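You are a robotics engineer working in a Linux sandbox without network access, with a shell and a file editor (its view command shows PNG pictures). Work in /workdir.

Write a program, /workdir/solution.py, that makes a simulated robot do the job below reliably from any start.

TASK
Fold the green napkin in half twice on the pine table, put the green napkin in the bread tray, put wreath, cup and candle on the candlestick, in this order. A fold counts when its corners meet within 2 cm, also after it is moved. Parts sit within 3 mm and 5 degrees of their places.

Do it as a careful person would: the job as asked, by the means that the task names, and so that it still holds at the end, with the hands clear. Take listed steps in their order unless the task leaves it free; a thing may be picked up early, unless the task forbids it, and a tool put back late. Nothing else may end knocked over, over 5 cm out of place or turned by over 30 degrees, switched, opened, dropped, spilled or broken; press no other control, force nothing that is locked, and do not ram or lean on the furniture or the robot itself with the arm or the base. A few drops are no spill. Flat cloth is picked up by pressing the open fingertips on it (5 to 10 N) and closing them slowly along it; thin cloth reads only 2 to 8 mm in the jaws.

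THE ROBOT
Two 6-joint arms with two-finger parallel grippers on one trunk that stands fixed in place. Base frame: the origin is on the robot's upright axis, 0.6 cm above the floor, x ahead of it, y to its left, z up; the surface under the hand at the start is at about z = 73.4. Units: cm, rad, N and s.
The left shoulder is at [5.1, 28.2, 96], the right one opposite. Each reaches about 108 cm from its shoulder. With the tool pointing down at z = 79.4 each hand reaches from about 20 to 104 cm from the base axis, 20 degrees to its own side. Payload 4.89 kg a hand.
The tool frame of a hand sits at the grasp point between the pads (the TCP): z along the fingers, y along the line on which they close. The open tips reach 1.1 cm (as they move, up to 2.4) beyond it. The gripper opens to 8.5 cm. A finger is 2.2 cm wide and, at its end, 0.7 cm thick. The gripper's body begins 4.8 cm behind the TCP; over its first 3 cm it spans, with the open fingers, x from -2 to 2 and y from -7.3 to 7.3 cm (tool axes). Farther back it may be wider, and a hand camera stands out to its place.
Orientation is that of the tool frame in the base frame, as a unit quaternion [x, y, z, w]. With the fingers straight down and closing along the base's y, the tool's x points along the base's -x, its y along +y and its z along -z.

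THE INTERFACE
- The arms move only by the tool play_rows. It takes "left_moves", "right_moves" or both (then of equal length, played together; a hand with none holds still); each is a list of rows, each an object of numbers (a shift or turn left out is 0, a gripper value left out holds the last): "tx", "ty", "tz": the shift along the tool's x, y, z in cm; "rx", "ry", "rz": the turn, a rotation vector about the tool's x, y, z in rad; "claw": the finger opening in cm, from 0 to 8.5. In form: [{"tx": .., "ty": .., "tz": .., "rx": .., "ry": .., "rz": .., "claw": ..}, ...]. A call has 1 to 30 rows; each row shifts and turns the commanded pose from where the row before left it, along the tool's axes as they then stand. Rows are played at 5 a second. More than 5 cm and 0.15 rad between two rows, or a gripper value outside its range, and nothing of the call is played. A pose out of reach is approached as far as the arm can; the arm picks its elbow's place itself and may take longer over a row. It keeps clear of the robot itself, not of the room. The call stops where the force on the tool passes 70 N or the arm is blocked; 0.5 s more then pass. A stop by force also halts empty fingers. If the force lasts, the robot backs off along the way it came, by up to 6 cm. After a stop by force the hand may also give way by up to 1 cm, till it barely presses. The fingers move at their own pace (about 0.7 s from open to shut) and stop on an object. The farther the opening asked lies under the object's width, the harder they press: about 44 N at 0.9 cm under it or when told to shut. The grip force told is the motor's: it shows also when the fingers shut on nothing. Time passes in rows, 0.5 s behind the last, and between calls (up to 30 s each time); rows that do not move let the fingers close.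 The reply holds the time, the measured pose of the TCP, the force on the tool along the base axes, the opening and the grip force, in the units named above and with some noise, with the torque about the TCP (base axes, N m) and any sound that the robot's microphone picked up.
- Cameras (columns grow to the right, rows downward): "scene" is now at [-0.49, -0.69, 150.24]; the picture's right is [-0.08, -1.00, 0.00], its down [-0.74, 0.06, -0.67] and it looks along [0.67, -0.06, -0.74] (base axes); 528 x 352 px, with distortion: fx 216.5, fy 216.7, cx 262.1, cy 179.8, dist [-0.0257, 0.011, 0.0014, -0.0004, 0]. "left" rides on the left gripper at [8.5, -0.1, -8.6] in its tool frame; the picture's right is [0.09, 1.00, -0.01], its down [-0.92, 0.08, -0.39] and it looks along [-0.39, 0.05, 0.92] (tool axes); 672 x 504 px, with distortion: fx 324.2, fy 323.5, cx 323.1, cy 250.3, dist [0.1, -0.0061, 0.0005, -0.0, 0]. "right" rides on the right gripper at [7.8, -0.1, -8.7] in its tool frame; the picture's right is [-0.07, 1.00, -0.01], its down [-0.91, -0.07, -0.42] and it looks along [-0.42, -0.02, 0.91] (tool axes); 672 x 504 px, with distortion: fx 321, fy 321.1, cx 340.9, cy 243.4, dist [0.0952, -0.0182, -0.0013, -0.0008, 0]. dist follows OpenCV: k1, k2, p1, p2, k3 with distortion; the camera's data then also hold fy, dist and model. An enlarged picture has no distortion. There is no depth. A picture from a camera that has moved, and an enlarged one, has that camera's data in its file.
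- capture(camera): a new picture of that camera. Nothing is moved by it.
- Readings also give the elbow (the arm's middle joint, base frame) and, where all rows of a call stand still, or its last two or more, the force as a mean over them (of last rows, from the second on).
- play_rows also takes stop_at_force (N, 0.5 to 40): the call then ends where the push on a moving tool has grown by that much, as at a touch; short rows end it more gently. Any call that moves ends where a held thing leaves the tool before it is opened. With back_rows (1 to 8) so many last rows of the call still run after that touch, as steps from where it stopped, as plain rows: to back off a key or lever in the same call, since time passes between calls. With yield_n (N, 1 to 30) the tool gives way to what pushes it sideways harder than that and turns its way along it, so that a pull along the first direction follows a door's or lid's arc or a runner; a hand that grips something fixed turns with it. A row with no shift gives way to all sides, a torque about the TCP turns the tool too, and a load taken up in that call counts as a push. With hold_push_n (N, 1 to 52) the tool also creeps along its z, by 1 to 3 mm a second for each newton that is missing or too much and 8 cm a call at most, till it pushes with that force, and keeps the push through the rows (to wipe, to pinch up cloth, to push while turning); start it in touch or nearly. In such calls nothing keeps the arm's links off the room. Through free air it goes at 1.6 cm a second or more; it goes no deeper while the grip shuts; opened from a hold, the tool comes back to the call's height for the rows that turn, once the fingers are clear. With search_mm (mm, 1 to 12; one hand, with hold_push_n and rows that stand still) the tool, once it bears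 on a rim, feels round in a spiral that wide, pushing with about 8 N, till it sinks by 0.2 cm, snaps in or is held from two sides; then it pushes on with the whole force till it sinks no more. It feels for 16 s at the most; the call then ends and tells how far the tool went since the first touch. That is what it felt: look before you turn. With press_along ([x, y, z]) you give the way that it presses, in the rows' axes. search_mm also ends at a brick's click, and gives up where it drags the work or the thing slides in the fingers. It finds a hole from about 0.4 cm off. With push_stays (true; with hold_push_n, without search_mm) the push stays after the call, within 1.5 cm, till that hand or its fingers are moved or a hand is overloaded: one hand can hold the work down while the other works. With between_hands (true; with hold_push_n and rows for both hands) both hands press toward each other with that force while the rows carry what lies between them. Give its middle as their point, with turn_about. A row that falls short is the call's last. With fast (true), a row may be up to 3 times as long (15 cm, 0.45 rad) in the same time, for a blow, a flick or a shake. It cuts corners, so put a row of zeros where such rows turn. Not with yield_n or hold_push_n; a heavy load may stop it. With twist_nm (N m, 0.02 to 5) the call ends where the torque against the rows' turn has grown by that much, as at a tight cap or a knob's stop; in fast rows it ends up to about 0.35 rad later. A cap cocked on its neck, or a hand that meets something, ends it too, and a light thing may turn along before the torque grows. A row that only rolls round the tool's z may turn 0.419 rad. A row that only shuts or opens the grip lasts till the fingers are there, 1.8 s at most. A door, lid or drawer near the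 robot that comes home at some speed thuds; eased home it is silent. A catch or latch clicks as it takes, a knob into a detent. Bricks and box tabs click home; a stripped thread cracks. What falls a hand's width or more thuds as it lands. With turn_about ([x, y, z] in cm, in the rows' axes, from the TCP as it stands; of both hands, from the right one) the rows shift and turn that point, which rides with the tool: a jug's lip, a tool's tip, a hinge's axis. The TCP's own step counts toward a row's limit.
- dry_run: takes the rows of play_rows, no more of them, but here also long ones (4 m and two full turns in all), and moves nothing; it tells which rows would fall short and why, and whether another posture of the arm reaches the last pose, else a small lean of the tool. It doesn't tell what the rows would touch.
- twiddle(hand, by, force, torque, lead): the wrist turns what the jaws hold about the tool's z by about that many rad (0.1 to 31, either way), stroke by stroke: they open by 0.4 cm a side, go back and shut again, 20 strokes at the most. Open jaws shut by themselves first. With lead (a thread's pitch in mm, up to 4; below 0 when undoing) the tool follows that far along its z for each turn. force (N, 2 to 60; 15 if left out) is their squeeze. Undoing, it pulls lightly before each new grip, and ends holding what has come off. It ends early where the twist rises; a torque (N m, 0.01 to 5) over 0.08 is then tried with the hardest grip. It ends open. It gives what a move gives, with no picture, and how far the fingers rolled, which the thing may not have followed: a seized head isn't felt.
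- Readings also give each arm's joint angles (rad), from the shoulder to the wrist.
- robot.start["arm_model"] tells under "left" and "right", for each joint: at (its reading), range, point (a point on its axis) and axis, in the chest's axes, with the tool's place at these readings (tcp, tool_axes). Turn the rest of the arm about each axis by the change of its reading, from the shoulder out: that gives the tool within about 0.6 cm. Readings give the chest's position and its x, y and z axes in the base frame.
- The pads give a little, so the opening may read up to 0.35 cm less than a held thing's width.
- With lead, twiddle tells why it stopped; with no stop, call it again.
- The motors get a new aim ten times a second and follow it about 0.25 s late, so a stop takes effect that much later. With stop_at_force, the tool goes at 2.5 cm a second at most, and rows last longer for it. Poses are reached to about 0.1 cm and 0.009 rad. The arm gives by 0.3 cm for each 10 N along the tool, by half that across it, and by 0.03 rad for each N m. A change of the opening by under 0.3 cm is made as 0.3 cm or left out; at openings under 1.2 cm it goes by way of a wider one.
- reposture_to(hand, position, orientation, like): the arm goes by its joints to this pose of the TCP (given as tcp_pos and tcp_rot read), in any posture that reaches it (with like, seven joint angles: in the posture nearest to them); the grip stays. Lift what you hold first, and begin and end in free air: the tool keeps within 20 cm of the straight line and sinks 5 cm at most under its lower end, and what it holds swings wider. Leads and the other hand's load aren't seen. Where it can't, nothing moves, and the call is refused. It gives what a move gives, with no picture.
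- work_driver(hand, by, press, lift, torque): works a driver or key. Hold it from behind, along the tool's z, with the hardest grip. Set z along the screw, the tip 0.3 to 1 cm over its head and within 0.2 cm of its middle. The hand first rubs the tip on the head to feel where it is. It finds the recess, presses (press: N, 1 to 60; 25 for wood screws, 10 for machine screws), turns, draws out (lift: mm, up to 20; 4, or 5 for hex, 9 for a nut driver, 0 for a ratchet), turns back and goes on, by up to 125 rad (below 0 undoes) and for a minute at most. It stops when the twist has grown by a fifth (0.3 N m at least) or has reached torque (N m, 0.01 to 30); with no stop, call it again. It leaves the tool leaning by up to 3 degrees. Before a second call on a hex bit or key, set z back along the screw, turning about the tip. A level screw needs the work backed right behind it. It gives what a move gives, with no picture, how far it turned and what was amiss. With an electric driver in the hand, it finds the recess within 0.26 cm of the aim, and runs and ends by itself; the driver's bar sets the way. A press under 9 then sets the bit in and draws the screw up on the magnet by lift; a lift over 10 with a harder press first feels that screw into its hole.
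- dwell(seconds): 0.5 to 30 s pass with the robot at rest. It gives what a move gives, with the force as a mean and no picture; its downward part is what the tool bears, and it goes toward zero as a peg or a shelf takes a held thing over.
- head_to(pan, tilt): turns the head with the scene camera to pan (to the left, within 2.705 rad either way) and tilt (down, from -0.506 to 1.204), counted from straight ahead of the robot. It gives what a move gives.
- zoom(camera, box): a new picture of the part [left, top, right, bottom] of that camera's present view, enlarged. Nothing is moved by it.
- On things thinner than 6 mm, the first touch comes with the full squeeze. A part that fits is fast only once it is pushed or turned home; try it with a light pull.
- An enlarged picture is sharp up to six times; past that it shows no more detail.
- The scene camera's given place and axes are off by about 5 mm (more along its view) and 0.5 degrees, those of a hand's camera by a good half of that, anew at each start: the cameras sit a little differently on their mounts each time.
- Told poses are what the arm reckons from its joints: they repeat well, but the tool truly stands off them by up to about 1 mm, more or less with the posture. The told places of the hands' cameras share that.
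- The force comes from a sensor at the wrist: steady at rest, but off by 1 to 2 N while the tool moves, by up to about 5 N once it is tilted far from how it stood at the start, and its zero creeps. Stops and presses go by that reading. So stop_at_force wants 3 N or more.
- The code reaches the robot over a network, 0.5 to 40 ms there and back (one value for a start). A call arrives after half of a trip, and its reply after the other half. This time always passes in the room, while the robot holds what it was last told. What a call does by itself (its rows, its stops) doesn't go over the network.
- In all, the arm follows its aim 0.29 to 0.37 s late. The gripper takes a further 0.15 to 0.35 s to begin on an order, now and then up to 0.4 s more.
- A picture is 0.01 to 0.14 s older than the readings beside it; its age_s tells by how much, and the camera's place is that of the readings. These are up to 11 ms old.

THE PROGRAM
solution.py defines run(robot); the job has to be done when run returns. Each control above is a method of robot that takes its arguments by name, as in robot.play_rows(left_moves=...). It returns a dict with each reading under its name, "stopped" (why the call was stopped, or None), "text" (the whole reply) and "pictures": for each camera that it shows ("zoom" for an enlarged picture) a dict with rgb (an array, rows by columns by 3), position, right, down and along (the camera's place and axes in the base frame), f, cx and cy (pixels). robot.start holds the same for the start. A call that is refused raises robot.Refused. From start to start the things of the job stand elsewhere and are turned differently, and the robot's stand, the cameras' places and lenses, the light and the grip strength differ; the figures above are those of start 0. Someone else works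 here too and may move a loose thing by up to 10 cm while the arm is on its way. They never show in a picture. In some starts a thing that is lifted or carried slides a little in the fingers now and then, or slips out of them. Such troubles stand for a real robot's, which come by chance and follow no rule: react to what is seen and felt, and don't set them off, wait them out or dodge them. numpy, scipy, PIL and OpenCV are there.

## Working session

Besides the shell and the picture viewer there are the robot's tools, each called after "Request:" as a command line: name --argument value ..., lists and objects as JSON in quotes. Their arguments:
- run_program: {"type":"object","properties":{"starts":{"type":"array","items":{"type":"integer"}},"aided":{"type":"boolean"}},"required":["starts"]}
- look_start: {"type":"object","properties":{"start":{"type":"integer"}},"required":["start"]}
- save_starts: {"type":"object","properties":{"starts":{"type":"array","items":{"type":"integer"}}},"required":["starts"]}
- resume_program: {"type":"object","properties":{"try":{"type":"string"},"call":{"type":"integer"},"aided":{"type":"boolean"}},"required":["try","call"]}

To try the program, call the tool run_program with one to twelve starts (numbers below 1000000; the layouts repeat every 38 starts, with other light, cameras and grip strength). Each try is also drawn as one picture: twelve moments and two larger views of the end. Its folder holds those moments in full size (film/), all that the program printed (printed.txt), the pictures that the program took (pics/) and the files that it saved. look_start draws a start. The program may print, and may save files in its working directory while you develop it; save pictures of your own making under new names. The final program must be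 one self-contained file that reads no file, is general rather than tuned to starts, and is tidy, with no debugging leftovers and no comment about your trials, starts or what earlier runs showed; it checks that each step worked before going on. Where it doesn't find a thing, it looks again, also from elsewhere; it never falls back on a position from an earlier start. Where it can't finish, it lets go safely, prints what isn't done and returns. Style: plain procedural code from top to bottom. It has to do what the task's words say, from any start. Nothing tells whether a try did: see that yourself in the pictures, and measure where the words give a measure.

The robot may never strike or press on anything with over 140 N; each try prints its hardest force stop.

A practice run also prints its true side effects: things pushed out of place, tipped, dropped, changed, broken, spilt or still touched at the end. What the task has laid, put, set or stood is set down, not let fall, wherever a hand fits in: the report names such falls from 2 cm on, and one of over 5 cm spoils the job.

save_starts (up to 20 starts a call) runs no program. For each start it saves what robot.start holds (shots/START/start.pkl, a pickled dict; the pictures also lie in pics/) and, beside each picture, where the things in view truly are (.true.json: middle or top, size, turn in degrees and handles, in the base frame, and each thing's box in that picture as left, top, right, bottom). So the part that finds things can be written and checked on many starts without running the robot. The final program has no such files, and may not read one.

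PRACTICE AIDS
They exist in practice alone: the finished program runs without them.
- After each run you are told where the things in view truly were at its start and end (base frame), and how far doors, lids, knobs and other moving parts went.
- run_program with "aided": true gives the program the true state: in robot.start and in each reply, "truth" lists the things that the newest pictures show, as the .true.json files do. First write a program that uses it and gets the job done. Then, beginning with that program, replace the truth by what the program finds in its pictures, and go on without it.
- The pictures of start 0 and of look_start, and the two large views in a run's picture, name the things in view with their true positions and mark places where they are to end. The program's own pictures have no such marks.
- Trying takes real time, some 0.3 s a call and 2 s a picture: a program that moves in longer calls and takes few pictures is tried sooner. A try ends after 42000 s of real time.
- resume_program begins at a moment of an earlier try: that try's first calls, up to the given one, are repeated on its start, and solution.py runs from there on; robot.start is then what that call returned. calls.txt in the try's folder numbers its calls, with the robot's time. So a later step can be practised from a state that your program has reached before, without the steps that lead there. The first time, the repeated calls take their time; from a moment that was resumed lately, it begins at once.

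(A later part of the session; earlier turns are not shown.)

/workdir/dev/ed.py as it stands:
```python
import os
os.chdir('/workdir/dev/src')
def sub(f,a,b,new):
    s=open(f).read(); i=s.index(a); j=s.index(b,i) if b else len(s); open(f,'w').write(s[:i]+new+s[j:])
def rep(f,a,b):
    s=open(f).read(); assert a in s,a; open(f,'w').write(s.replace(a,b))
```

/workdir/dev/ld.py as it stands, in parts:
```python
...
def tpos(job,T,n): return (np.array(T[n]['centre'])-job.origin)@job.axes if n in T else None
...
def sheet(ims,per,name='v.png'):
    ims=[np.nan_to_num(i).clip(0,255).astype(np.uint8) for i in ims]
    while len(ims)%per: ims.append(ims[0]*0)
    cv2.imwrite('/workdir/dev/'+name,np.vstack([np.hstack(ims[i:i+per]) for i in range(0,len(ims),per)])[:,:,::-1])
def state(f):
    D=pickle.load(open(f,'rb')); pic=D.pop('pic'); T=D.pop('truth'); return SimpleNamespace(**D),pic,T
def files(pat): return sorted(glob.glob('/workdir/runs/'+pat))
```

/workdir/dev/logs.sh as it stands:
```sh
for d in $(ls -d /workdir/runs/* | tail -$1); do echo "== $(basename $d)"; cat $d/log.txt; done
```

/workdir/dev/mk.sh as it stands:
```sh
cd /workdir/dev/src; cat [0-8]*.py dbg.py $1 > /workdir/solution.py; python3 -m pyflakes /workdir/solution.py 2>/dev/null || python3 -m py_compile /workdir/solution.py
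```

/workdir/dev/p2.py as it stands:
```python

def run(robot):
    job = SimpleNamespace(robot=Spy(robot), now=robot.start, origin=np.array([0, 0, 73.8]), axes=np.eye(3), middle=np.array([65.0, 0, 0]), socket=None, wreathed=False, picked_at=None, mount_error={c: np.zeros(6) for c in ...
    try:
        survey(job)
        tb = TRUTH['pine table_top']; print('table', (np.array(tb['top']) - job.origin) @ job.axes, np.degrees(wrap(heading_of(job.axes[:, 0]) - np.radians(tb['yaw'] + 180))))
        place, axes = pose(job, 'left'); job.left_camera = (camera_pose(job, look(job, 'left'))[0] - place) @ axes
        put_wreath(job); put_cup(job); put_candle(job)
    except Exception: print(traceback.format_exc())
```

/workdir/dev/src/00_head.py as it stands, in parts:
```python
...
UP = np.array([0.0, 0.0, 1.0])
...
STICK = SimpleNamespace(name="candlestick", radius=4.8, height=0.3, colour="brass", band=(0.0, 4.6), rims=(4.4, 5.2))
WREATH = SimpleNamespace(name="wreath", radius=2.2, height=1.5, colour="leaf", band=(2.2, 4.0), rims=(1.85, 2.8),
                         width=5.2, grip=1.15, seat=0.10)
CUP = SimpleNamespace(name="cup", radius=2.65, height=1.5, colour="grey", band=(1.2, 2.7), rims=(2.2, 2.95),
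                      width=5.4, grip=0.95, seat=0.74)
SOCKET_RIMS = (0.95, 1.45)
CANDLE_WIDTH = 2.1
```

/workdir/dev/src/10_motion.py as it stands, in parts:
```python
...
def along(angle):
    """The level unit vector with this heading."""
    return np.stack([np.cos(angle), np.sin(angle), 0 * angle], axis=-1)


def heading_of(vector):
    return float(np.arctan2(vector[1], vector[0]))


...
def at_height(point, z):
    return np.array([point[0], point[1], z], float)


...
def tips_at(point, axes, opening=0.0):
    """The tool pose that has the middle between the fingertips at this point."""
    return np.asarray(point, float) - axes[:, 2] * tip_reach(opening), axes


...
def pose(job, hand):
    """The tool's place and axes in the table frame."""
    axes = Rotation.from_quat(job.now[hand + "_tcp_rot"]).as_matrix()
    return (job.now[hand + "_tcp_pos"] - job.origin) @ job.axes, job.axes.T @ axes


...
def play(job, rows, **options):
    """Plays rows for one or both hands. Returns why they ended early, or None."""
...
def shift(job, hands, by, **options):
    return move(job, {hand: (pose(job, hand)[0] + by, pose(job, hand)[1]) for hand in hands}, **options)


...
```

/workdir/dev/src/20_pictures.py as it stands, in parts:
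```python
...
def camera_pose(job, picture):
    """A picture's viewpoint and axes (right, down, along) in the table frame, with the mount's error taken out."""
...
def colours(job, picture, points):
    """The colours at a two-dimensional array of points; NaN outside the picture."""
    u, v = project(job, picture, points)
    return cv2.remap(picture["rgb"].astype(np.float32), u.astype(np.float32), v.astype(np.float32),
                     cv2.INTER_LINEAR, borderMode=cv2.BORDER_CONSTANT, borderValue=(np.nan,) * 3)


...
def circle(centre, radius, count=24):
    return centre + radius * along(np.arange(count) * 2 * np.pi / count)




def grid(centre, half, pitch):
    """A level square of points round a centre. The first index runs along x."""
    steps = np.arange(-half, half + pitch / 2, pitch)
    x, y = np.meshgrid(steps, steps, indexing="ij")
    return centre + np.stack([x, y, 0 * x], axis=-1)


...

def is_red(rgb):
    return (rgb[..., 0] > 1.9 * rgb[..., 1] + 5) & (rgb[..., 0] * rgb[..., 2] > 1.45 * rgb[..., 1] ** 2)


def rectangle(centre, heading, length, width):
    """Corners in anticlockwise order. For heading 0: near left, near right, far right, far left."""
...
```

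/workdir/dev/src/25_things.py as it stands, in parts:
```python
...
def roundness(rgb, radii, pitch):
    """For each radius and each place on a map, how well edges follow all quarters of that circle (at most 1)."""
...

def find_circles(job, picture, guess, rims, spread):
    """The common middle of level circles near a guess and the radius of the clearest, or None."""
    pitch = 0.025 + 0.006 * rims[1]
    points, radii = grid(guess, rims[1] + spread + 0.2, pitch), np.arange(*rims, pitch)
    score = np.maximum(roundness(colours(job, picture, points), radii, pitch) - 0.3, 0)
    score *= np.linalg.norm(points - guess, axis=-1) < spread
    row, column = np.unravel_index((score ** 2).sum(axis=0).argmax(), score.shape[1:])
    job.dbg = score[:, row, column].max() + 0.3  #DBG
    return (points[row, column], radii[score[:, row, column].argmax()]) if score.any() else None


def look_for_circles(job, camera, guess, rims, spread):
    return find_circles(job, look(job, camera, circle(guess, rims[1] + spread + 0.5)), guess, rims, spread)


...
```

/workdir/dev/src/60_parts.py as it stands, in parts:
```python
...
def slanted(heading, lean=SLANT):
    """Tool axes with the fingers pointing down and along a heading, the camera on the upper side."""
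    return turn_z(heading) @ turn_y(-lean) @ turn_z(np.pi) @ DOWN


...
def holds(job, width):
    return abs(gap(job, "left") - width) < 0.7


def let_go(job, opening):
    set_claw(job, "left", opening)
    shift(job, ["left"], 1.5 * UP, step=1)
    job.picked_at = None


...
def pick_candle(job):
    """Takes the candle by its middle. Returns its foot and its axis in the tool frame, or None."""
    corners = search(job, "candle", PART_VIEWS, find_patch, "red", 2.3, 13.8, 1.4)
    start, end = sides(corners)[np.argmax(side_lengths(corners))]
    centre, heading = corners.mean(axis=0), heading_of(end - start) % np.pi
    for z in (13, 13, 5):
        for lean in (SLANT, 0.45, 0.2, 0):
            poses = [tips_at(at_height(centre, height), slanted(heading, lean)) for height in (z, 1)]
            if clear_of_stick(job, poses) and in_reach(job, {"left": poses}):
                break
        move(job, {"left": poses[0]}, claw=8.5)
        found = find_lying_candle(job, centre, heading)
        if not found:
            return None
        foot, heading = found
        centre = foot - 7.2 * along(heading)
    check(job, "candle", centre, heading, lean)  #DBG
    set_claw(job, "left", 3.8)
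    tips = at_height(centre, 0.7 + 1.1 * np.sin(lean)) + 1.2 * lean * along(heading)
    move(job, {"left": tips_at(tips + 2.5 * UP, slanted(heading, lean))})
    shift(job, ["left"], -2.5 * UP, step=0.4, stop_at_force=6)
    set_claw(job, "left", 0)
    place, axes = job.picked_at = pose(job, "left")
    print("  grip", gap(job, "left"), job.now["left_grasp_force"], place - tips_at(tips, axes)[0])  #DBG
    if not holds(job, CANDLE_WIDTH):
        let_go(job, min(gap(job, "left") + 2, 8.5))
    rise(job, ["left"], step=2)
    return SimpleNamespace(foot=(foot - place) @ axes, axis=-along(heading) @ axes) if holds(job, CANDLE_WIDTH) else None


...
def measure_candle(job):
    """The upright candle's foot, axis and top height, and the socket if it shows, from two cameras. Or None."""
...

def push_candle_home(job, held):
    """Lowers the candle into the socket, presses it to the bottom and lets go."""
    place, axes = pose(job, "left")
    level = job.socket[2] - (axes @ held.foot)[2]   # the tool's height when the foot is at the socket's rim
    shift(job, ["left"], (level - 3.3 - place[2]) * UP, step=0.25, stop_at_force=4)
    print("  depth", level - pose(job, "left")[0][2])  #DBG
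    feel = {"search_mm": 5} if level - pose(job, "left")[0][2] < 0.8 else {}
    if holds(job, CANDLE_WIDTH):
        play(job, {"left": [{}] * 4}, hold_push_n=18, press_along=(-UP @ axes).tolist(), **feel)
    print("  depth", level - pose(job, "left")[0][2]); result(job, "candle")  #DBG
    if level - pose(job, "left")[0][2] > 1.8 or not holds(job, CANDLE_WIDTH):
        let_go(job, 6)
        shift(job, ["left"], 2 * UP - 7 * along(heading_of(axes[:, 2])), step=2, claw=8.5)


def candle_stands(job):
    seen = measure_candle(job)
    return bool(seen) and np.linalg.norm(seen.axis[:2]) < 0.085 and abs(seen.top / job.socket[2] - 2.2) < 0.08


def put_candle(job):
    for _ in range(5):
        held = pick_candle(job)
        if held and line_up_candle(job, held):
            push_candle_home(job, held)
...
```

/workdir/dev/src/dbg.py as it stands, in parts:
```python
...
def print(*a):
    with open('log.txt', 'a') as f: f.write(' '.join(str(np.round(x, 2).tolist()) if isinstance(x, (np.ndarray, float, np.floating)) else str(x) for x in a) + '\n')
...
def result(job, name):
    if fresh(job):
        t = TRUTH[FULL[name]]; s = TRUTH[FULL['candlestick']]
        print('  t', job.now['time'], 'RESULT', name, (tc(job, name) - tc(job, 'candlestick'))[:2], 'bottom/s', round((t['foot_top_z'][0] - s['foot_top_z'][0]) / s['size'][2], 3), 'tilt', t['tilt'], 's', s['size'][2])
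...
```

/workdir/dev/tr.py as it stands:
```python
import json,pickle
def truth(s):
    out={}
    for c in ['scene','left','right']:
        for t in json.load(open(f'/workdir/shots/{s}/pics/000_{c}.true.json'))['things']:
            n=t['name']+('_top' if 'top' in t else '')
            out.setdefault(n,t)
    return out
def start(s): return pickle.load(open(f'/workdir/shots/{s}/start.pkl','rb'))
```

```bash
cd /workdir/dev && sh logs.sh 4 | cut -c1-170 | grep -v "^calib\|^table\|  grip\|leaves"
```

```text
== 024_start23
  t 35.0 candlestick seen off [0.0, -0.06] 4.91 0.85 0.6
  t 41.4 wreath seen off [0.01, -0.08] 2.1 0.83 0.6
  t 51.3 wreath seen off [-0.08, -0.05] 0.91
  socket [-0.09, -0.02, 0.0] 0.65
  above seat -0.01
  t 65.1 candlestick seen off [0.01, -0.11] 4.96 0.5 0.6
  offset [0.16, 0.07, 0.0]
  t 65.1 RESULT wreath [0.2, 0.01] bottom/s 0.1 tilt 0 s 9.8
  t 71.7 cup seen off [-0.04, -0.1] 2.76 0.76 0.6
  t 81.3 cup seen off [-0.08, -0.06] 0.77
  socket [-0.26, 0.01, 0.0] 0.66
  above seat -0.05
  cup rim [0.39, 0.09, 0.0] 0.65
  t 92.3 RESULT cup [0.1, 0.01] bottom/s 0.74 tilt 0 s 9.8
  t 98.6 candle seen off [-0.16, 0.32] 1.99 0.67
  candle off [0.05, 0.0, 3.0] [0.37, 0.13] 0.05 top 17.3 socket [-0.05, 0.1, 0.0]
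  t 113.6 RESULT candle [0.11, -0.09] bottom/s 1.29 tilt 0 s 9.8
  candle off [-0.09, 0.02, 2.39] [0.41, 0.12] 0.01 top 16.69 socket [0.04, 0.0, 0.0]
  t 114.9 RESULT candle [0.0, 0.0] bottom/s 1.24 tilt 0 s 9.8
  candle off [0.02, -0.08, 2.6] [-0.14, 0.02] 0.02 top 16.79 socket [0.01, 0.0, 0.0]
  t 116.1 RESULT candle [0.01, -0.1] bottom/s 1.25 tilt 0 s 9.8
  candle off [0.01, 0.04, 2.5] [-0.2, 0.07] -0.09 top 16.69 socket [-0.02, -0.01, 0.0]
  t 117.2 RESULT candle [0.0, 0.0] bottom/s 1.24 tilt 0 s 9.8
  depth 0.68
  depth 2.5
  t 141.4 RESULT candle [-0.22, 0.29] bottom/s 0.74 tilt 3 s 9.8
  candle off [-0.42, 0.33, 1.59] [-2.12, 2.16] -0.29 top 11.56 socket False
  t 146.4 RESULT candle [-0.22, 0.29] bottom/s 0.74 tilt 3 s 9.8
== 024_start28
  t 35.2 candlestick seen off [-0.06, -0.05] 4.68 0.72 0.6
  t 41.9 wreath seen off [-0.12, 0.01] 1.98 0.81 0.6
  t 51.5 wreath seen off [-0.02, 0.03] 0.91
  t 52.8 wreath seen off [0.02, -0.06] 0.89
  socket [-0.09, 0.01, 0.0] 0.64
  above seat 0.02
  t 65.7 candlestick seen off [-0.11, -0.04] 4.74 0.45 0.6
  offset [-0.12, -0.09, 0.0]
  t 65.7 RESULT wreath [-0.09, -0.1] bottom/s 0.11 tilt 0 s 9.4
  t 72.5 cup seen off [-0.11, -0.07] 2.58 0.77 0.6
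  t 82.4 cup seen off [-0.17, -0.11] 0.87
  t 83.7 cup seen off [-0.2, -0.08] 0.86
  socket [-0.26, -0.09, 0.0] 0.69
  above seat 2.35
  t 89.6 ENDED stopped in row 3 (left hand): it sank and bears again, or is held from two sides [] ['<module>', 'run', 'put_cup', 'fit_ring', 'lower_ring']
  above seat -0.09
  cup rim [0.13, 0.05, 0.0] 0.75
  t 97.1 RESULT cup [0.1, 0.01] bottom/s 0.74 tilt 0 s 9.4
  t 104.0 candle seen off [0.04, -0.01] 1.72 0.67
  candle off [0.1, -0.37, 2.82] [0.09, 1.11] 0.32 top 16.49 socket [0.09, 0.02, 0.0]
  t 119.4 RESULT candle [0.02, -0.3] bottom/s 1.28 tilt 1 s 9.4
  candle off [0.02, 0.04, 2.62] [-0.13, -0.02] 0.0 top 16.19 socket [-0.01, 0.02, 0.0]
  t 120.6 RESULT candle [0.0, 0.0] bottom/s 1.25 tilt 0 s 9.4
  depth 2.19
  depth 2.22
  t 127.5 RESULT candle [0.0, 0.0] bottom/s 0.74 tilt 0 s 9.4
  candle off [0.02, 0.03, 1.72] [0.3, 0.11] -0.4 top 11.36 socket False
  t 132.8 RESULT candle [0.0, 0.0] bottom/s 0.74 tilt 0 s 9.4
== 024_start31
  t 33.6 candlestick seen off [-0.13, -0.1] 4.74 0.74 0.6
  t 39.4 wreath seen off [-0.1, -0.07] 1.93 0.89 0.6
  t 45.0 candlestick seen off [-0.12, -0.08] 4.74 0.74 0.6
  t 51.5 wreath seen off [-0.1, -0.06] 1.93 0.9 0.6
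  t 62.6 wreath seen off [-0.08, 0.04] 0.92
  t 63.9 wreath seen off [-0.08, 0.04] 0.9
  t 65.2 wreath seen off [-0.1, 0.01] 0.9
  socket [-0.12, -0.06, 0.0] 0.7
  above seat -0.07
  t 79.2 candlestick seen off [-0.1, -0.13] 4.74 0.53 0.6
  offset [-0.38, 0.09, 0.0]
  t 79.2 RESULT wreath [0.1, 0.0] bottom/s 0.1 tilt 0 s 9.4
  above seat 0.25
  t 95.0 candlestick seen off [-0.15, -0.06] 4.74 0.51 0.6
  offset [-0.28, 0.1, 0.0]
  t 95.0 RESULT wreath [0.2, 0.01] bottom/s 0.1 tilt 0 s 9.4
  above seat 0.07
  t 111.5 candlestick seen off [-0.2, -0.06] 4.79 0.48 0.6
  offset [-0.25, 0.15, 0.0]
  t 111.5 RESULT wreath [0.19, 0.11] bottom/s 0.1 tilt 0 s 9.4
  t 117.3 cup seen off [-0.16, -0.11] 2.37 0.76 0.6
  t 127.4 cup seen off [-0.18, -0.12] 0.75
  t 128.7 cup seen off [-0.26, -0.09] 0.76
  t 130.1 cup seen off [-0.25, -0.11] 0.76
  socket [-0.29, 0.01, 0.0] 0.71
  above seat 2.53
  t 138.1 ENDED stopped in row 3 (left hand): it sank and bears again, or is held from two sides [] ['<module>', 'run', 'put_cup', 'fit_ring', 'lower_ring']
  above seat 0.05
  cup rim [0.0, 0.13, 0.0] 0.65
  t 146.0 RESULT cup [0.0, 0.0] bottom/s 0.74 tilt 0 s 9.4
  t 152.2 candle seen off [-0.2, 1.35] -1.45 0.67
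  candle off [0.0, -0.04, 1.66] [0.13, -0.3] 0.17 top 15.08 socket [0.01, 0.16, 0.0]
  t 173.7 RESULT candle [0.01, -0.2] bottom/s 1.1 tilt 180 s 9.4
  candle off [-0.03, 0.02, 2.56] [0.1, 0.16] 0.12 top 15.99 socket [-0.01, 0.02, 0.0]
  t 175.1 RESULT candle [-0.1, 0.1] bottom/s 1.18 tilt 180 s 9.4
  depth 0.71
  t 182.2 ENDED stopped in row 4 (left hand): it sank and bears again, or is held from two sides [] ['_run_code', '<module>', 'run', 'put_candle', 'push_candle_home']
  depth 1.65
  t 182.2 RESULT candle [0.0, 0.0] bottom/s 0.74 tilt 180 s 9.4
  t 204.9 candlestick seen off [-0.1, 0.0] 4.68 0.46 0.6
  t 212.7 candle seen off [-0.1, -0.05] 1.69 0.67
  candle off [-0.13, -0.16, 2.36] [1.07, -1.18] 0.39 top 16.09 socket [0.05, -0.01, 0.0]
  t 228.2 RESULT candle [-0.09, -0.3] bottom/s 1.25 tilt 1 s 9.4
  candle off [-0.08, 0.03, 2.56] [0.18, -0.22] 0.26 top 16.09 socket [-0.05, 0.02, 0.0]
  t 229.4 RESULT candle [-0.1, -0.0] bottom/s 1.25 tilt 0 s 9.4
  depth 0.67
  t 236.8 ENDED stopped in row 4 (left hand): it sank and bears again, or is held from two sides [] ['_run_code', '<module>', 'run', 'put_candle', 'push_candle_home']
  depth 2.42
  t 236.8 RESULT candle [0.0, 0.0] bottom/s 0.74 tilt 0 s 9.4
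  candle off [0.0, -0.01, 1.66] [0.26, -0.06] -0.35 top 11.36 socket False
  t 241.2 RESULT candle [-0.1, -0.0] bottom/s 0.74 tilt 0 s 9.4
== 024_start5
  t 36.6 candlestick seen off [0.03, -0.05] 4.85 0.88 0.6
  t 43.5 wreath seen off [-0.03, -0.08] 1.98 0.88 0.6
  t 51.5 ENDED stopped in row 7 (left hand): the held thing left the tool; the commanded pose i [] ['fit_ring', 'pick_ring', 'rise', 'move', 'follow']
  t 66.0 candlestick seen off [0.05, -0.04] 4.85 0.87 0.6
  t 72.8 wreath seen off [-0.04, -0.02] 1.98 0.91 0.6
  t 84.6 wreath seen off [-0.01, 0.08] 0.92
  t 86.0 wreath seen off [0.02, 0.09] 0.93
  t 87.4 wreath seen off [-0.01, 0.08] 0.92
  socket [-0.16, -0.16, 0.0] 0.62
  above seat 0.03
  t 102.2 candlestick seen off [0.06, -0.09] 4.91 0.51 0.6
  offset [0.06, 0.01, 0.0]
  t 102.2 RESULT wreath [0.1, -0.01] bottom/s 0.1 tilt 0 s 9.6
  t 109.3 cup seen off [0.02, -0.02] 2.71 0.77 0.6
  t 118.9 cup seen off [-0.14, -0.08] 0.77
  t 120.2 cup seen off [-0.13, -0.11] 0.78
  socket [-0.26, -0.02, 0.0] 0.75
  above seat 2.43
  above seat -0.16
  cup rim [-0.38, 0.43, 0.0] 0.7
  t 149.4 RESULT cup [0.01, 0.1] bottom/s 0.75 tilt 0 s 9.6
  t 155.9 candle seen off [-0.02, 0.02] 1.44 0.67
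  candle off [0.38, -0.26, 2.91] [-1.8, 1.82] 0.12 top 16.79 socket [-0.42, 0.35, 0.0]
  t 171.8 RESULT candle [0.58, -0.33] bottom/s 1.27 tilt 3 s 9.6
  candle off [-0.01, -0.02, 2.41] [0.02, -0.03] -0.08 top 16.49 socket [-0.02, -0.01, 0.0]
  t 173.3 RESULT candle [0.0, 0.0] bottom/s 1.24 tilt 0 s 9.6
  depth 0.66
  t 181.1 ENDED stopped in row 4 (left hand): it sank and bears again, or is held from two sides [] ['_run_code', '<module>', 'run', 'put_candle', 'push_candle_home']
  depth 2.41
  t 181.1 RESULT candle [0.01, 0.1] bottom/s 0.75 tilt 0 s 9.6
  candle off [0.02, 0.03, 1.71] [0.2, 0.44] -0.37 top 11.76 socket False
  t 185.4 RESULT candle [0.01, 0.1] bottom/s 0.75 tilt 0 s 9.6
```

```bash
cd /workdir/dev && cat > t_w.py <<'EOF'
exec(open('/workdir/dev/ld.py').read())
ims=[]
for f in files(f'024_start*/*centre_ring*.pkl'):
    job,pic,T=state(f)
    print(f[14:], T['drip cup']['tilt'], T['leaf wreath']['tilt'], tpos(job,T,'drip cup')-job.socket, camera_pose(job,pic)[0]-job.socket)
for s in (23,28,31,5):
    job,pic,T=state(files(f'024_start{s}/*centre_ring*.pkl')[-1])
    ims.append(colours(job,pic,grid(job.socket+2*UP,4.2,0.024))[::-1,::-1][:350,:350])
for f in files('024_start31/*find_lying*.pkl')[:4]:
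    job,pic,T=state(f)
    ims.append(colours(job,pic,grid(tpos(job,T,'red candle'),10.5,0.06))[::-1,::-1][:350,:350])
sheet(ims,4)
EOF
python3 t_w.py
```

```text
024_start23/022_centre_ring_left.pkl 0 0 [-16.06  -3.01  -8.88] [-0.2   0.33 15.83]
024_start23/028_centre_ring_left.pkl 1 0 [0.09 0.11 2.41] [-0.15  0.32 15.7 ]
024_start28/022_centre_ring_left.pkl 0 0 [-14.35  -3.99  -8.51] [ 0.53 -0.27 15.67]
024_start28/023_centre_ring_left.pkl 0 0 [-14.35  -3.99  -8.51] [ 0.35 -0.25 15.66]
024_start28/029_centre_ring_left.pkl 0 0 [0.01 0.03 2.28] [ 0.51 -0.16 15.36]
024_start28/030_centre_ring_left.pkl 0 0 [0.21 0.04 2.28] [ 0.69 -0.13 15.36]
024_start31/027_centre_ring_left.pkl 0 1 [-16.71  10.69  -8.53] [ 0.24  0.57 15.28]
024_start31/028_centre_ring_left.pkl 0 1 [-16.71  10.69  -8.53] [ 0.24  0.57 15.24]
024_start31/029_centre_ring_left.pkl 0 1 [-16.71  10.69  -8.53] [ 0.34  0.47 15.3 ]
024_start31/039_centre_ring_left.pkl 1 0 [0.1  0.13 2.27] [ 0.1   0.56 15.03]
024_start31/040_centre_ring_left.pkl 1 0 [0.3  0.14 2.27] [ 0.24  0.6  15.11]
024_start31/041_centre_ring_left.pkl 1 0 [0.21 0.03 2.27] [ 0.16  0.48 15.14]
024_start5/027_centre_ring_left.pkl 0 0 [-10.98  -6.21  -8.83] [ 0.04  0.63 15.54]
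024_start5/028_centre_ring_left.pkl 0 0 [-10.98  -6.21  -8.83] [ 0.17  0.63 15.56]
024_start5/029_centre_ring_left.pkl 0 0 [-10.98  -6.21  -8.83] [ 0.05  0.64 15.59]
024_start5/035_centre_ring_left.pkl 0 0 [0.14 0.17 2.26] [ 0.07  0.73 15.31]
024_start5/036_centre_ring_left.pkl 0 0 [0.14 0.07 2.26] [ 0.08  0.61 15.32]
```

View /workdir/dev/v.png

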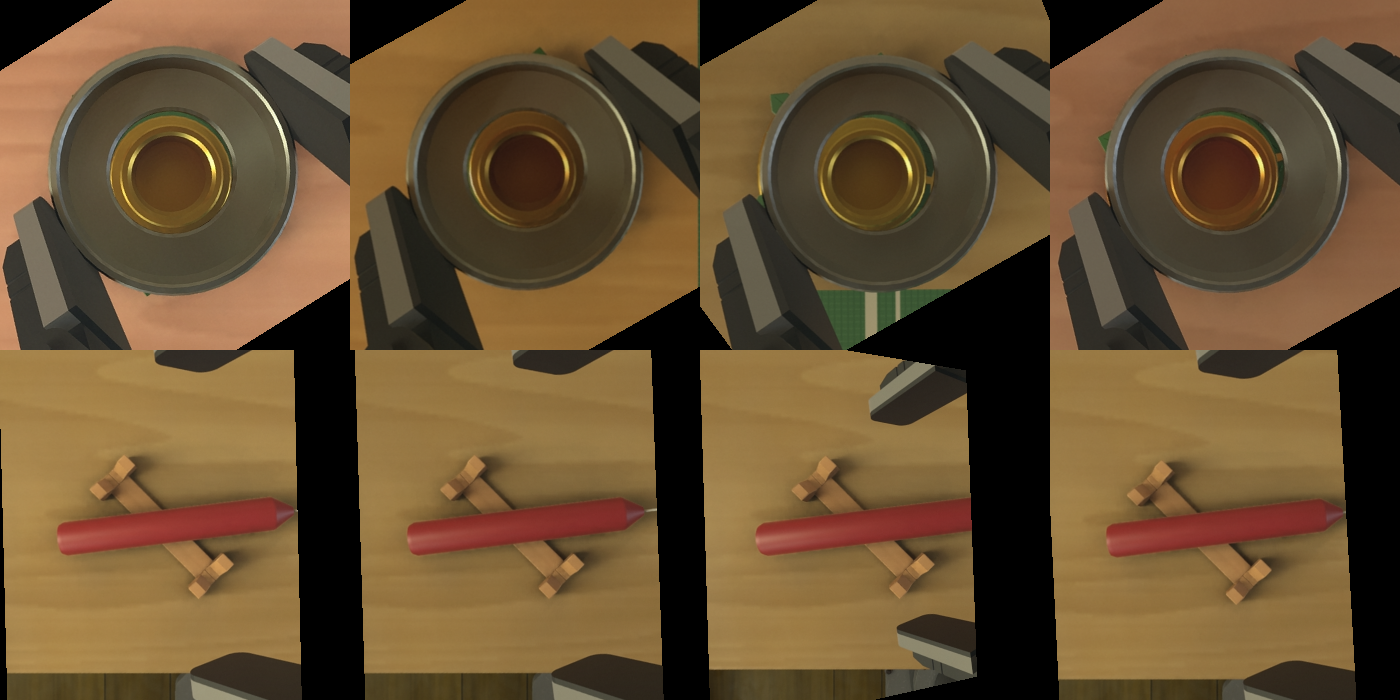

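```bash
cd /workdir/dev && cat > t_w.py <<'EOF'
exec(open('/workdir/dev/ld.py').read())
def refine(job,pic,c,rims,power,soft,pitch=0.02):
    radii=np.arange(rims[0],rims[1],pitch); ang=np.arange(120)*np.pi/60
    spokes=along(ang)[:,None]*radii[:,None]
    def score(m):
        rgb=np.log(colours(job,pic,m+spokes)+15)
        e=np.nan_to_num((np.gradient(ndimage.gaussian_filter1d(rgb,0.8,axis=1),axis=1)**2).sum(axis=2))
        e=e/(e+soft)
        return ((e.mean(axis=0))**power).sum()
    for half,st in ((0.36,0.06),(0.06,0.02)):
        pts=grid(c,half,st).reshape(-1,3); c=pts[np.argmax([score(m) for m in pts])]
    return c
import collections
R=collections.defaultdict(list)
for f in files('02[134]_start*/*centre_ring*.pkl')+files('02[134]_start*/*locate*.pkl'):
    job,pic,T=state(f)
    if 'brass candlestick' not in T: continue
    cases=[]
    eye=camera_pose(job,pic)[0]
    for th,n in ((CUP,'drip cup'),(WREATH,'leaf wreath')):
        p=tpos(job,T,n)
        if 'centre' in f and p[2]>10: cases+=[('held '+n,p+UP*(th.height-0.77),th.rims),('socket under '+n,at_height(tpos(job,T,'brass candlestick'),job.socket[2]),SOCKET_RIMS)]
        if 'locate' in f and p[2]<1.2 and np.linalg.norm((eye-p)[:2])<2: cases+=[('table '+n,at_height(p,th.height),th.rims)]
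    p=tpos(job,T,'brass candlestick')
    if 'locate' in f and np.linalg.norm((eye-p)[:2])<2: cases+=[('stick'+(' wreathed' if np.linalg.norm((tpos(job,T,'leaf wreath')-p)[:2])<1 else ''),at_height(p,0.3),STICK.rims)]
    for n,p,rims in cases:
        fo=find_circles(job,pic,p+[0.13,-0.21,0],rims,1.0)
        if not fo: print('none',n,f); continue
        R[n].append([(fo[0]-p)[:2]]+[(refine(job,pic,fo[0],rims,pw,so)-p)[:2] for pw,so in ((2,0.0005),(3,0.002),(4,0.0005))])
for n,v in R.items():
    v=np.array(v); print(n,len(v)); 
    for k in range(v.shape[1]): print('   mean',v[:,k].mean(0),'sd',v[:,k].std(0),'max %.2f'%np.linalg.norm(v[:,k],axis=1).max())
EOF
time python3 t_w.py
```

```text
held leaf wreath 25
   mean [-0.03  0.04] sd [0.06 0.07] max 0.17
   mean [-0.04 -0.  ] sd [0.06 0.06] max 0.18
   mean [-0.04  0.01] sd [0.06 0.07] max 0.18
   mean [-0.04 -0.  ] sd [0.06 0.06] max 0.18
socket under leaf wreath 25
   mean [-0.14 -0.1 ] sd [0.06 0.06] max 0.28
   mean [-0.04 -0.04] sd [0.09 0.04] max 0.24
   mean [-0.04 -0.05] sd [0.08 0.04] max 0.24
   mean [-0.04 -0.04] sd [0.09 0.04] max 0.24
held drip cup 17
   mean [-0.16 -0.06] sd [0.07 0.04] max 0.32
   mean [-0.06 -0.01] sd [0.07 0.05] max 0.19
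   mean [-0.07 -0.02] sd [0.07 0.04] max 0.21
   mean [-0.07 -0.02] sd [0.07 0.04] max 0.21
socket under drip cup 17
   mean [-0.29 -0.09] sd [0.08 0.04] max 0.45
   mean [-0.13 -0.04] sd [0.14 0.04] max 0.33
   mean [-0.16 -0.05] sd [0.15 0.04] max 0.47
   mean [-0.12 -0.04] sd [0.12 0.05] max 0.30
stick 14
   mean [-0.02 -0.05] sd [0.08 0.03] max 0.17
   mean [-0.01 -0.07] sd [0.07 0.03] max 0.17
   mean [-0.02 -0.06] sd [0.08 0.03] max 0.18
   mean [-0.02 -0.06] sd [0.08 0.03] max 0.18
table leaf wreath 14
   mean [-0.07 -0.04] sd [0.07 0.03] max 0.23
   mean [-0.06 -0.04] sd [0.06 0.04] max 0.21
   mean [-0.06 -0.04] sd [0.06 0.04] max 0.21
   mean [-0.06 -0.05] sd [0.06 0.04] max 0.21
stick wreathed 37
   mean [-0.05 -0.01] sd [0.07 0.06] max 0.22
   mean [-0.03 -0.05] sd [0.07 0.07] max 0.27
   mean [-0.05 -0.03] sd [0.07 0.05] max 0.21
   mean [-0.05 -0.03] sd [0.08 0.05] max 0.21
table drip cup 8
   mean [-0.08 -0.05] sd [0.1  0.04] max 0.27
   mean [-0.05 -0.05] sd [0.09 0.04] max 0.23
   mean [-0.05 -0.05] sd [0.09 0.04] max 0.23
   mean [-0.05 -0.05] sd [0.09 0.04] max 0.23
real	1m27.640s
user	1m26.921s
sys	0m0.739s
```

```bash
cd /workdir/dev && python3 - <<'EOF'
exec(open('/workdir/dev/ed.py').read())
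sub('25_things.py','def find_circles(','def look_for_circles','''def concentricity(job, picture, centre, rims):
    """How well the edges along spokes from a centre fall on the same radii."""
    spokes = circle(0, 1, 120)[:, None] * np.arange(*rims, 0.02)[:, None]
    rgb = ndimage.gaussian_filter1d(np.log(colours(job, picture, centre + spokes) + 15), 0.8, axis=1)
    edges = np.nan_to_num((np.gradient(rgb, axis=1) ** 2).sum(axis=2))
    return ((edges / (edges + 0.0005)).mean(axis=0) ** 3).sum()


def find_circles(job, picture, guess, rims, spread):
    """The common middle of level circles near a guess and the radius of the clearest, or None."""
    pitch = 0.025 + 0.006 * rims[1]
    points, radii = grid(guess, rims[1] + spread + 0.2, pitch), np.arange(*rims, pitch)
    score = np.maximum(roundness(colours(job, picture, points), radii, pitch) - 0.3, 0)
    score *= np.linalg.norm(points - guess, axis=-1) < spread
    row, column = np.unravel_index((score ** 2).sum(axis=0).argmax(), score.shape[1:])
    job.dbg = score[:, row, column].max() + 0.3  #DBG
    if not score.any():
        return None
    centre = points[row, column]
    for half, step in ((0.3, 0.06), (0.06, 0.02)):
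        centre = max(grid(centre, half, step).reshape(-1, 3), key=lambda place: concentricity(job, picture, place, rims))
    return centre, radii[score[:, row, column].argmax()]


''')
rep('20_pictures.py','''def is_red(rgb):
    return (rgb[..., 0] > 1.9 * rgb[..., 1] + 5) & (rgb[..., 0] * rgb[..., 2] > 1.45 * rgb[..., 1] ** 2)


''','')
rep('20_pictures.py','\n\n\n\n\n','\n\n\n')
rep('60_parts.py','poses = [tips_at(at_height(centre, height), slanted(heading, lean)) for height in (z, 1)]',
 'poses = [tips_at(at_height(centre - back * along(heading), height), slanted(heading, lean))\n                     for back, height in ((4 * lean, z), (0, 1))]')
rep('60_parts.py','for z in (13, 13, 5):','for z in (13, 13, 6):')
sub('60_parts.py','def push_candle_home','def candle_stands','''def push_candle_home(job, held):
    """Lowers the candle into the socket, presses it upright to the bottom and lets go."""
    place, axes = pose(job, "left")
    level = job.socket[2] - (axes @ held.foot)[2]   # the tool's height when the foot is at the socket's rim
    shift(job, ["left"], (level - 3.3 - place[2]) * UP, step=0.25, stop_at_force=4)
    for _ in range(4):
        depth = level - pose(job, "left")[0][2]
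        print("  depth", depth)  #DBG
        if not holds(job, CANDLE_WIDTH):
            break
        feel = {} if depth > 1.5 else {"search_mm": 2 if depth > 0.4 else 5}
        play(job, {"left": [{}] * 4}, hold_push_n=15, press_along=(-UP @ axes).tolist(), **feel)
        seen = measure_candle(job)
        if seen and np.linalg.norm(seen.axis[:2]) > 0.02:
            shift(job, ["left"], -np.linalg.norm(held.foot) * at_height(seen.axis, 0), step=0.2)
        elif level - pose(job, "left")[0][2] > 1.8:
            break
    print("  depth", level - pose(job, "left")[0][2]); result(job, "candle")  #DBG
    if level - pose(job, "left")[0][2] > 1.8 or not holds(job, CANDLE_WIDTH):
        let_go(job, 6)
        shift(job, ["left"], 2 * UP - 7 * along(heading_of(axes[:, 2])), step=2, claw=8.5)


''')
EOF
sh mk.sh ../p2.py; ls /workdir/runs | tr '\n' ' '; ls /workdir/runs/01[3-6]*/ | head -80
```

```text
003_start0 004_start0 005_start1 005_start10 005_start2 005_start3 005_start4 005_start8 006_start1 006_start2 006_start4 007_start1 007_start2 007_start4 007_start8 008_start1 008_start10 008_start2 008_start4 009_start0 009_start19 010_start19 011_start19 012_start10 012_start19 013_start10 013_start19 014_start10 014_start19 014_start2 015_start10 015_start19 015_start4 016_start10 017_start10 017_start14 017_start17 017_start19 017_start25 017_start4 017_start6 017_start8 018_start10 018_start17 018_start4 018_start8 019_start1 019_start23 019_start30 019_start5 020_start23 020_start28 020_start37 020_start5 021_start23 021_start28 021_start37 021_start5 022_start15 022_start23 022_start28 023_start15 023_start23 023_start28 024_start23 024_start28 024_start31 024_start5 /workdir/runs/013_start10/:
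a0.pkl
a1.pkl
b.pkl
calls.txt
film
film.png
log.txt
pics
printed.txt
solution.py

/workdir/runs/013_start19/:
a0.pkl
a1.pkl
b.pkl
calls.txt
film
film.png
log.txt
pics
printed.txt
solution.py

/workdir/runs/014_start10/:
a0.pkl
a1.pkl
b.pkl
c0.pkl
c1.pkl
calls.txt
d.pkl
film
film.png
log.txt
pics
printed.txt
solution.py

/workdir/runs/014_start19/:
a0.pkl
a1.pkl
b.pkl
c0.pkl
c1.pkl
calls.txt
d.pkl
film
film.png
log.txt
pics
printed.txt
solution.py

/workdir/runs/014_start2/:
a0.pkl
a1.pkl
b.pkl
c0.pkl
c1.pkl
calls.txt
d.pkl
film
film.png
log.txt
pics
printed.txt
solution.py

/workdir/runs/015_start10/:
a1.pkl
b.pkl
c1.pkl
calls.txt
d.pkl
e.pkl
f.pkl
film
film.png
log.txt
```

```bash
cd /workdir/dev && cat m3.py; python3 m3.py 480 '015_start10/*' '015_start4/*' ; cat ../runs/015_start10/log.txt ../runs/018_start*/log.txt
```

```text
import sys,pickle,cv2,numpy as np,glob,os
W=int(sys.argv[1]); H=W*3//4; ims=[]
for f in [f for n in sys.argv[2:] for f in sorted(glob.glob('/workdir/runs/'+n+'.pkl'))]:
    im=pickle.load(open(f,'rb'))['pic']['rgb']; k=min(W/im.shape[1],H/im.shape[0]); im=cv2.resize(im,None,fx=k,fy=k,interpolation=cv2.INTER_AREA); o=np.zeros((H,W,3),np.uint8); o[:im.shape[0],:im.shape[1]]=im[:H,:W]
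    cv2.putText(o,f[14:-4].replace('_start','/'),(5,15),0,0.45,(255,255,0),1); ims.append(o)
per=min(len(ims),max(1,2000//W))
while len(ims)%per: ims.append(ims[0]*0)
cv2.imwrite('/workdir/dev/v.png',np.vstack([np.hstack(ims[i:i+per]) for i in range(0,len(ims),per)])[:,:,::-1])
{'apex': 18.7, 'grip': 2.0}
sk {'left': 0.0, 'right': 0.0}
closed   -1.0,19.8,2.1 -1.0,-19.0,2.0 38.1,-19.7,0.0 38.1,20.3,0.0 top 2.1 1.0 box 39.1 40.0 gaps 0.15 0.15
apex     10.1,20.3,20.6 10.2,-19.9,20.6 28.6,-19.9,0.0 28.7,20.1,0.0 top 20.6 0.51 box 19.1 40.0 gaps 0.15 0.15
te -0.7
end      27.8,20.4,2.2 27.7,-19.9,2.3 29.9,-19.9,0.0 30.1,20.1,0.0 top 2.3 0.53 box 20.0 40.0 gaps 0.15 0.15
open     28.5,20.6,0.3 29.2,-18.6,0.0 30.0,-19.6,0.0 29.9,20.4,0.0 top 1.0 0.52 box 19.7 40.0 gaps 1.44 1.44
turned   -2.0,8.6,-0.4 37.0,8.6,0.0 38.0,9.3,0.0 -0.9,9.8,-0.1 top 1.0 0.51 box 40.0 19.6 gaps 6.03 6.0
sk {'left': -0.15, 'right': -0.15}
closed   -1.2,8.4,2.4 36.3,8.1,0.0 37.3,8.9,0.0 -0.3,9.5,1.2 top 3.0 0.5 box 19.7 37.6 gaps 0.15 0.15
apex     8.5,8.4,20.9 26.4,8.5,0.0 27.3,9.4,0.0 8.4,9.4,19.0 top 21.6 0.27 box 20.3 19.8 gaps 0.15 0.15
te -0.7
end      26.3,8.3,2.8 27.4,8.7,0.0 27.7,9.9,0.0 24.8,9.2,1.1 top 4.0 0.25 box 18.2 19.8 gaps 0.15 0.21
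open     27.2,8.4,0.2 27.4,8.7,0.0 27.7,9.9,0.0 24.9,9.4,0.3 top 3.7 0.26 box 18.5 19.8 gaps 1.47 1.47
corner   -2.7,0.9,-0.1 -3.1,0.8,-0.3 -4.1,0.4,-1.0 -2.2,-1.7,0.3 top 3.7 0.26 box 19.5 18.5 gaps 1.47 7.05
closed   -1.8,0.7,3.4 -2.0,0.8,3.6 -1.8,0.3,3.3 -1.4,-2.0,3.0 top 3.6 0.25 box 19.5 18.7 gaps 1.47 0.24
hang     7.4,0.8,33.1 7.3,0.8,33.3 7.4,0.3,33.0 7.5,-1.9,32.5 top 33.3 0.07 box 25.2 5.0 gaps 1.47 0.21
laid     20.2,-29.5,4.5 20.2,-29.3,4.7 20.0,-29.8,4.4 18.6,-31.8,4.0 top 4.7 0.23 box 19.3 16.6 gaps 1.47 0.21
laid t 113.1 right [56.32, -30.28, 77.81] F [0.9, -2.6, 1.5] M [0.32, 0.17, 0.1] gap 0.21 23.8
done     18.9,-28.5,2.2 18.7,-28.0,2.3 18.5,-28.5,1.6 17.3,-31.2,1.6 top 4.6 0.23 box 19.4 16.7 gaps 1.47 1.53
off centre [-2.2  2.1]
{'pull': [3, 3]}
sk {'left': 0.0, 'right': 0.0}
closed   -0.9,19.7,2.0 -0.9,-18.9,2.0 38.1,-19.7,0.0 38.1,20.3,0.0 top 2.0 1.0 box 39.0 40.0 gaps 0.15 0.15
err [-1.4 -1.5] box 20.0 moved 0.6
err [-1.1 -1.4] box 20.1 moved 3.5
err [-1.1 -1.3] box 19.9 moved 6.3
open     34.4,19.9,1.1 34.3,-19.3,0.0 34.9,-19.7,0.0 34.9,20.3,0.0 top 1.1 0.53 box 19.9 40.0 gaps 1.44 1.44
ERR [[-0.5, -0.4], [-0.6, 0.4]]
{'apex': 17, 'bulge': 0.5, 'pull': [3], 'spread': 0}
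sk {'left': 0.0, 'right': 0.0}
closed   -0.7,22.4,1.6 -0.7,-16.3,1.7 38.0,-17.1,0.0 38.1,22.8,0.0 top 1.7 1.0 box 38.7 39.9 gaps 0.15 0.15
err [-1.2 -1.4] box 20.0 moved 0.2
err [-1.  -1.3] box 20.1 moved 3.2
SHORT ['left hand out of reach, approached as far as the arm can: row 8 (row 8: joint 3 at its end (1 is at the shoulder); short by 0.4 cm and 0.0 rad)']
open     32.0,22.3,0.0 31.7,-16.8,0.0 32.6,-17.3,0.0 32.4,22.7,0.0 top 0.9 0.52 box 20.0 40.0 gaps 1.44 1.44
ERR [[-0.5, -0.5], [-0.9, 0.5]]
{'pull': [4.5, 4.5], 'speed': 4.6}
sk {'left': 0.0, 'right': 0.1}
closed   -0.9,17.0,2.0 -0.8,-21.4,1.9 38.0,-22.4,0.0 38.1,17.6,0.0 top 2.0 1.0 box 38.9 40.0 gaps 0.15 0.15
err [-2.  -2.1] box 19.9 moved 1.1
err [-1.7 -1.7] box 19.9 moved 5.3
err [-1.6 -1.8] box 20.0 moved 9.8
SHORT ['right hand out of reach, approached as far as the arm can: row 9 (row 9: joint 3 at its end (1 is at the shoulder); short by 0.7 cm and 0.0 rad)']
open     37.5,17.1,0.2 37.7,-21.7,0.1 38.5,-22.6,0.0 38.4,17.4,0.0 top 1.1 0.54 box 19.8 40.0 gaps 1.45 1.56
ERR [[-0.9, -0.4], [-0.9, 0.9]]
{'apex': 10, 'pull': [3], 'spread': 0}
sk {'left': 0.1, 'right': 0.2}
closed   -1.0,17.7,2.0 -0.9,-20.9,2.0 38.1,-21.6,0.0 38.1,18.4,0.0 top 2.0 1.0 box 39.1 40.0 gaps 0.12 0.17
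err [-4.2 -4.3] box 21.7 moved 3.5
err [-4.  -4.1] box 21.8 moved 6.4
open     32.1,17.7,0.0 32.2,-21.2,0.3 35.7,-21.8,0.0 35.4,18.2,0.0 top 0.9 0.57 box 21.6 40.0 gaps 1.51 1.56
ERR [[-3.4, -0.5], [-3.5, 0.6]]
```

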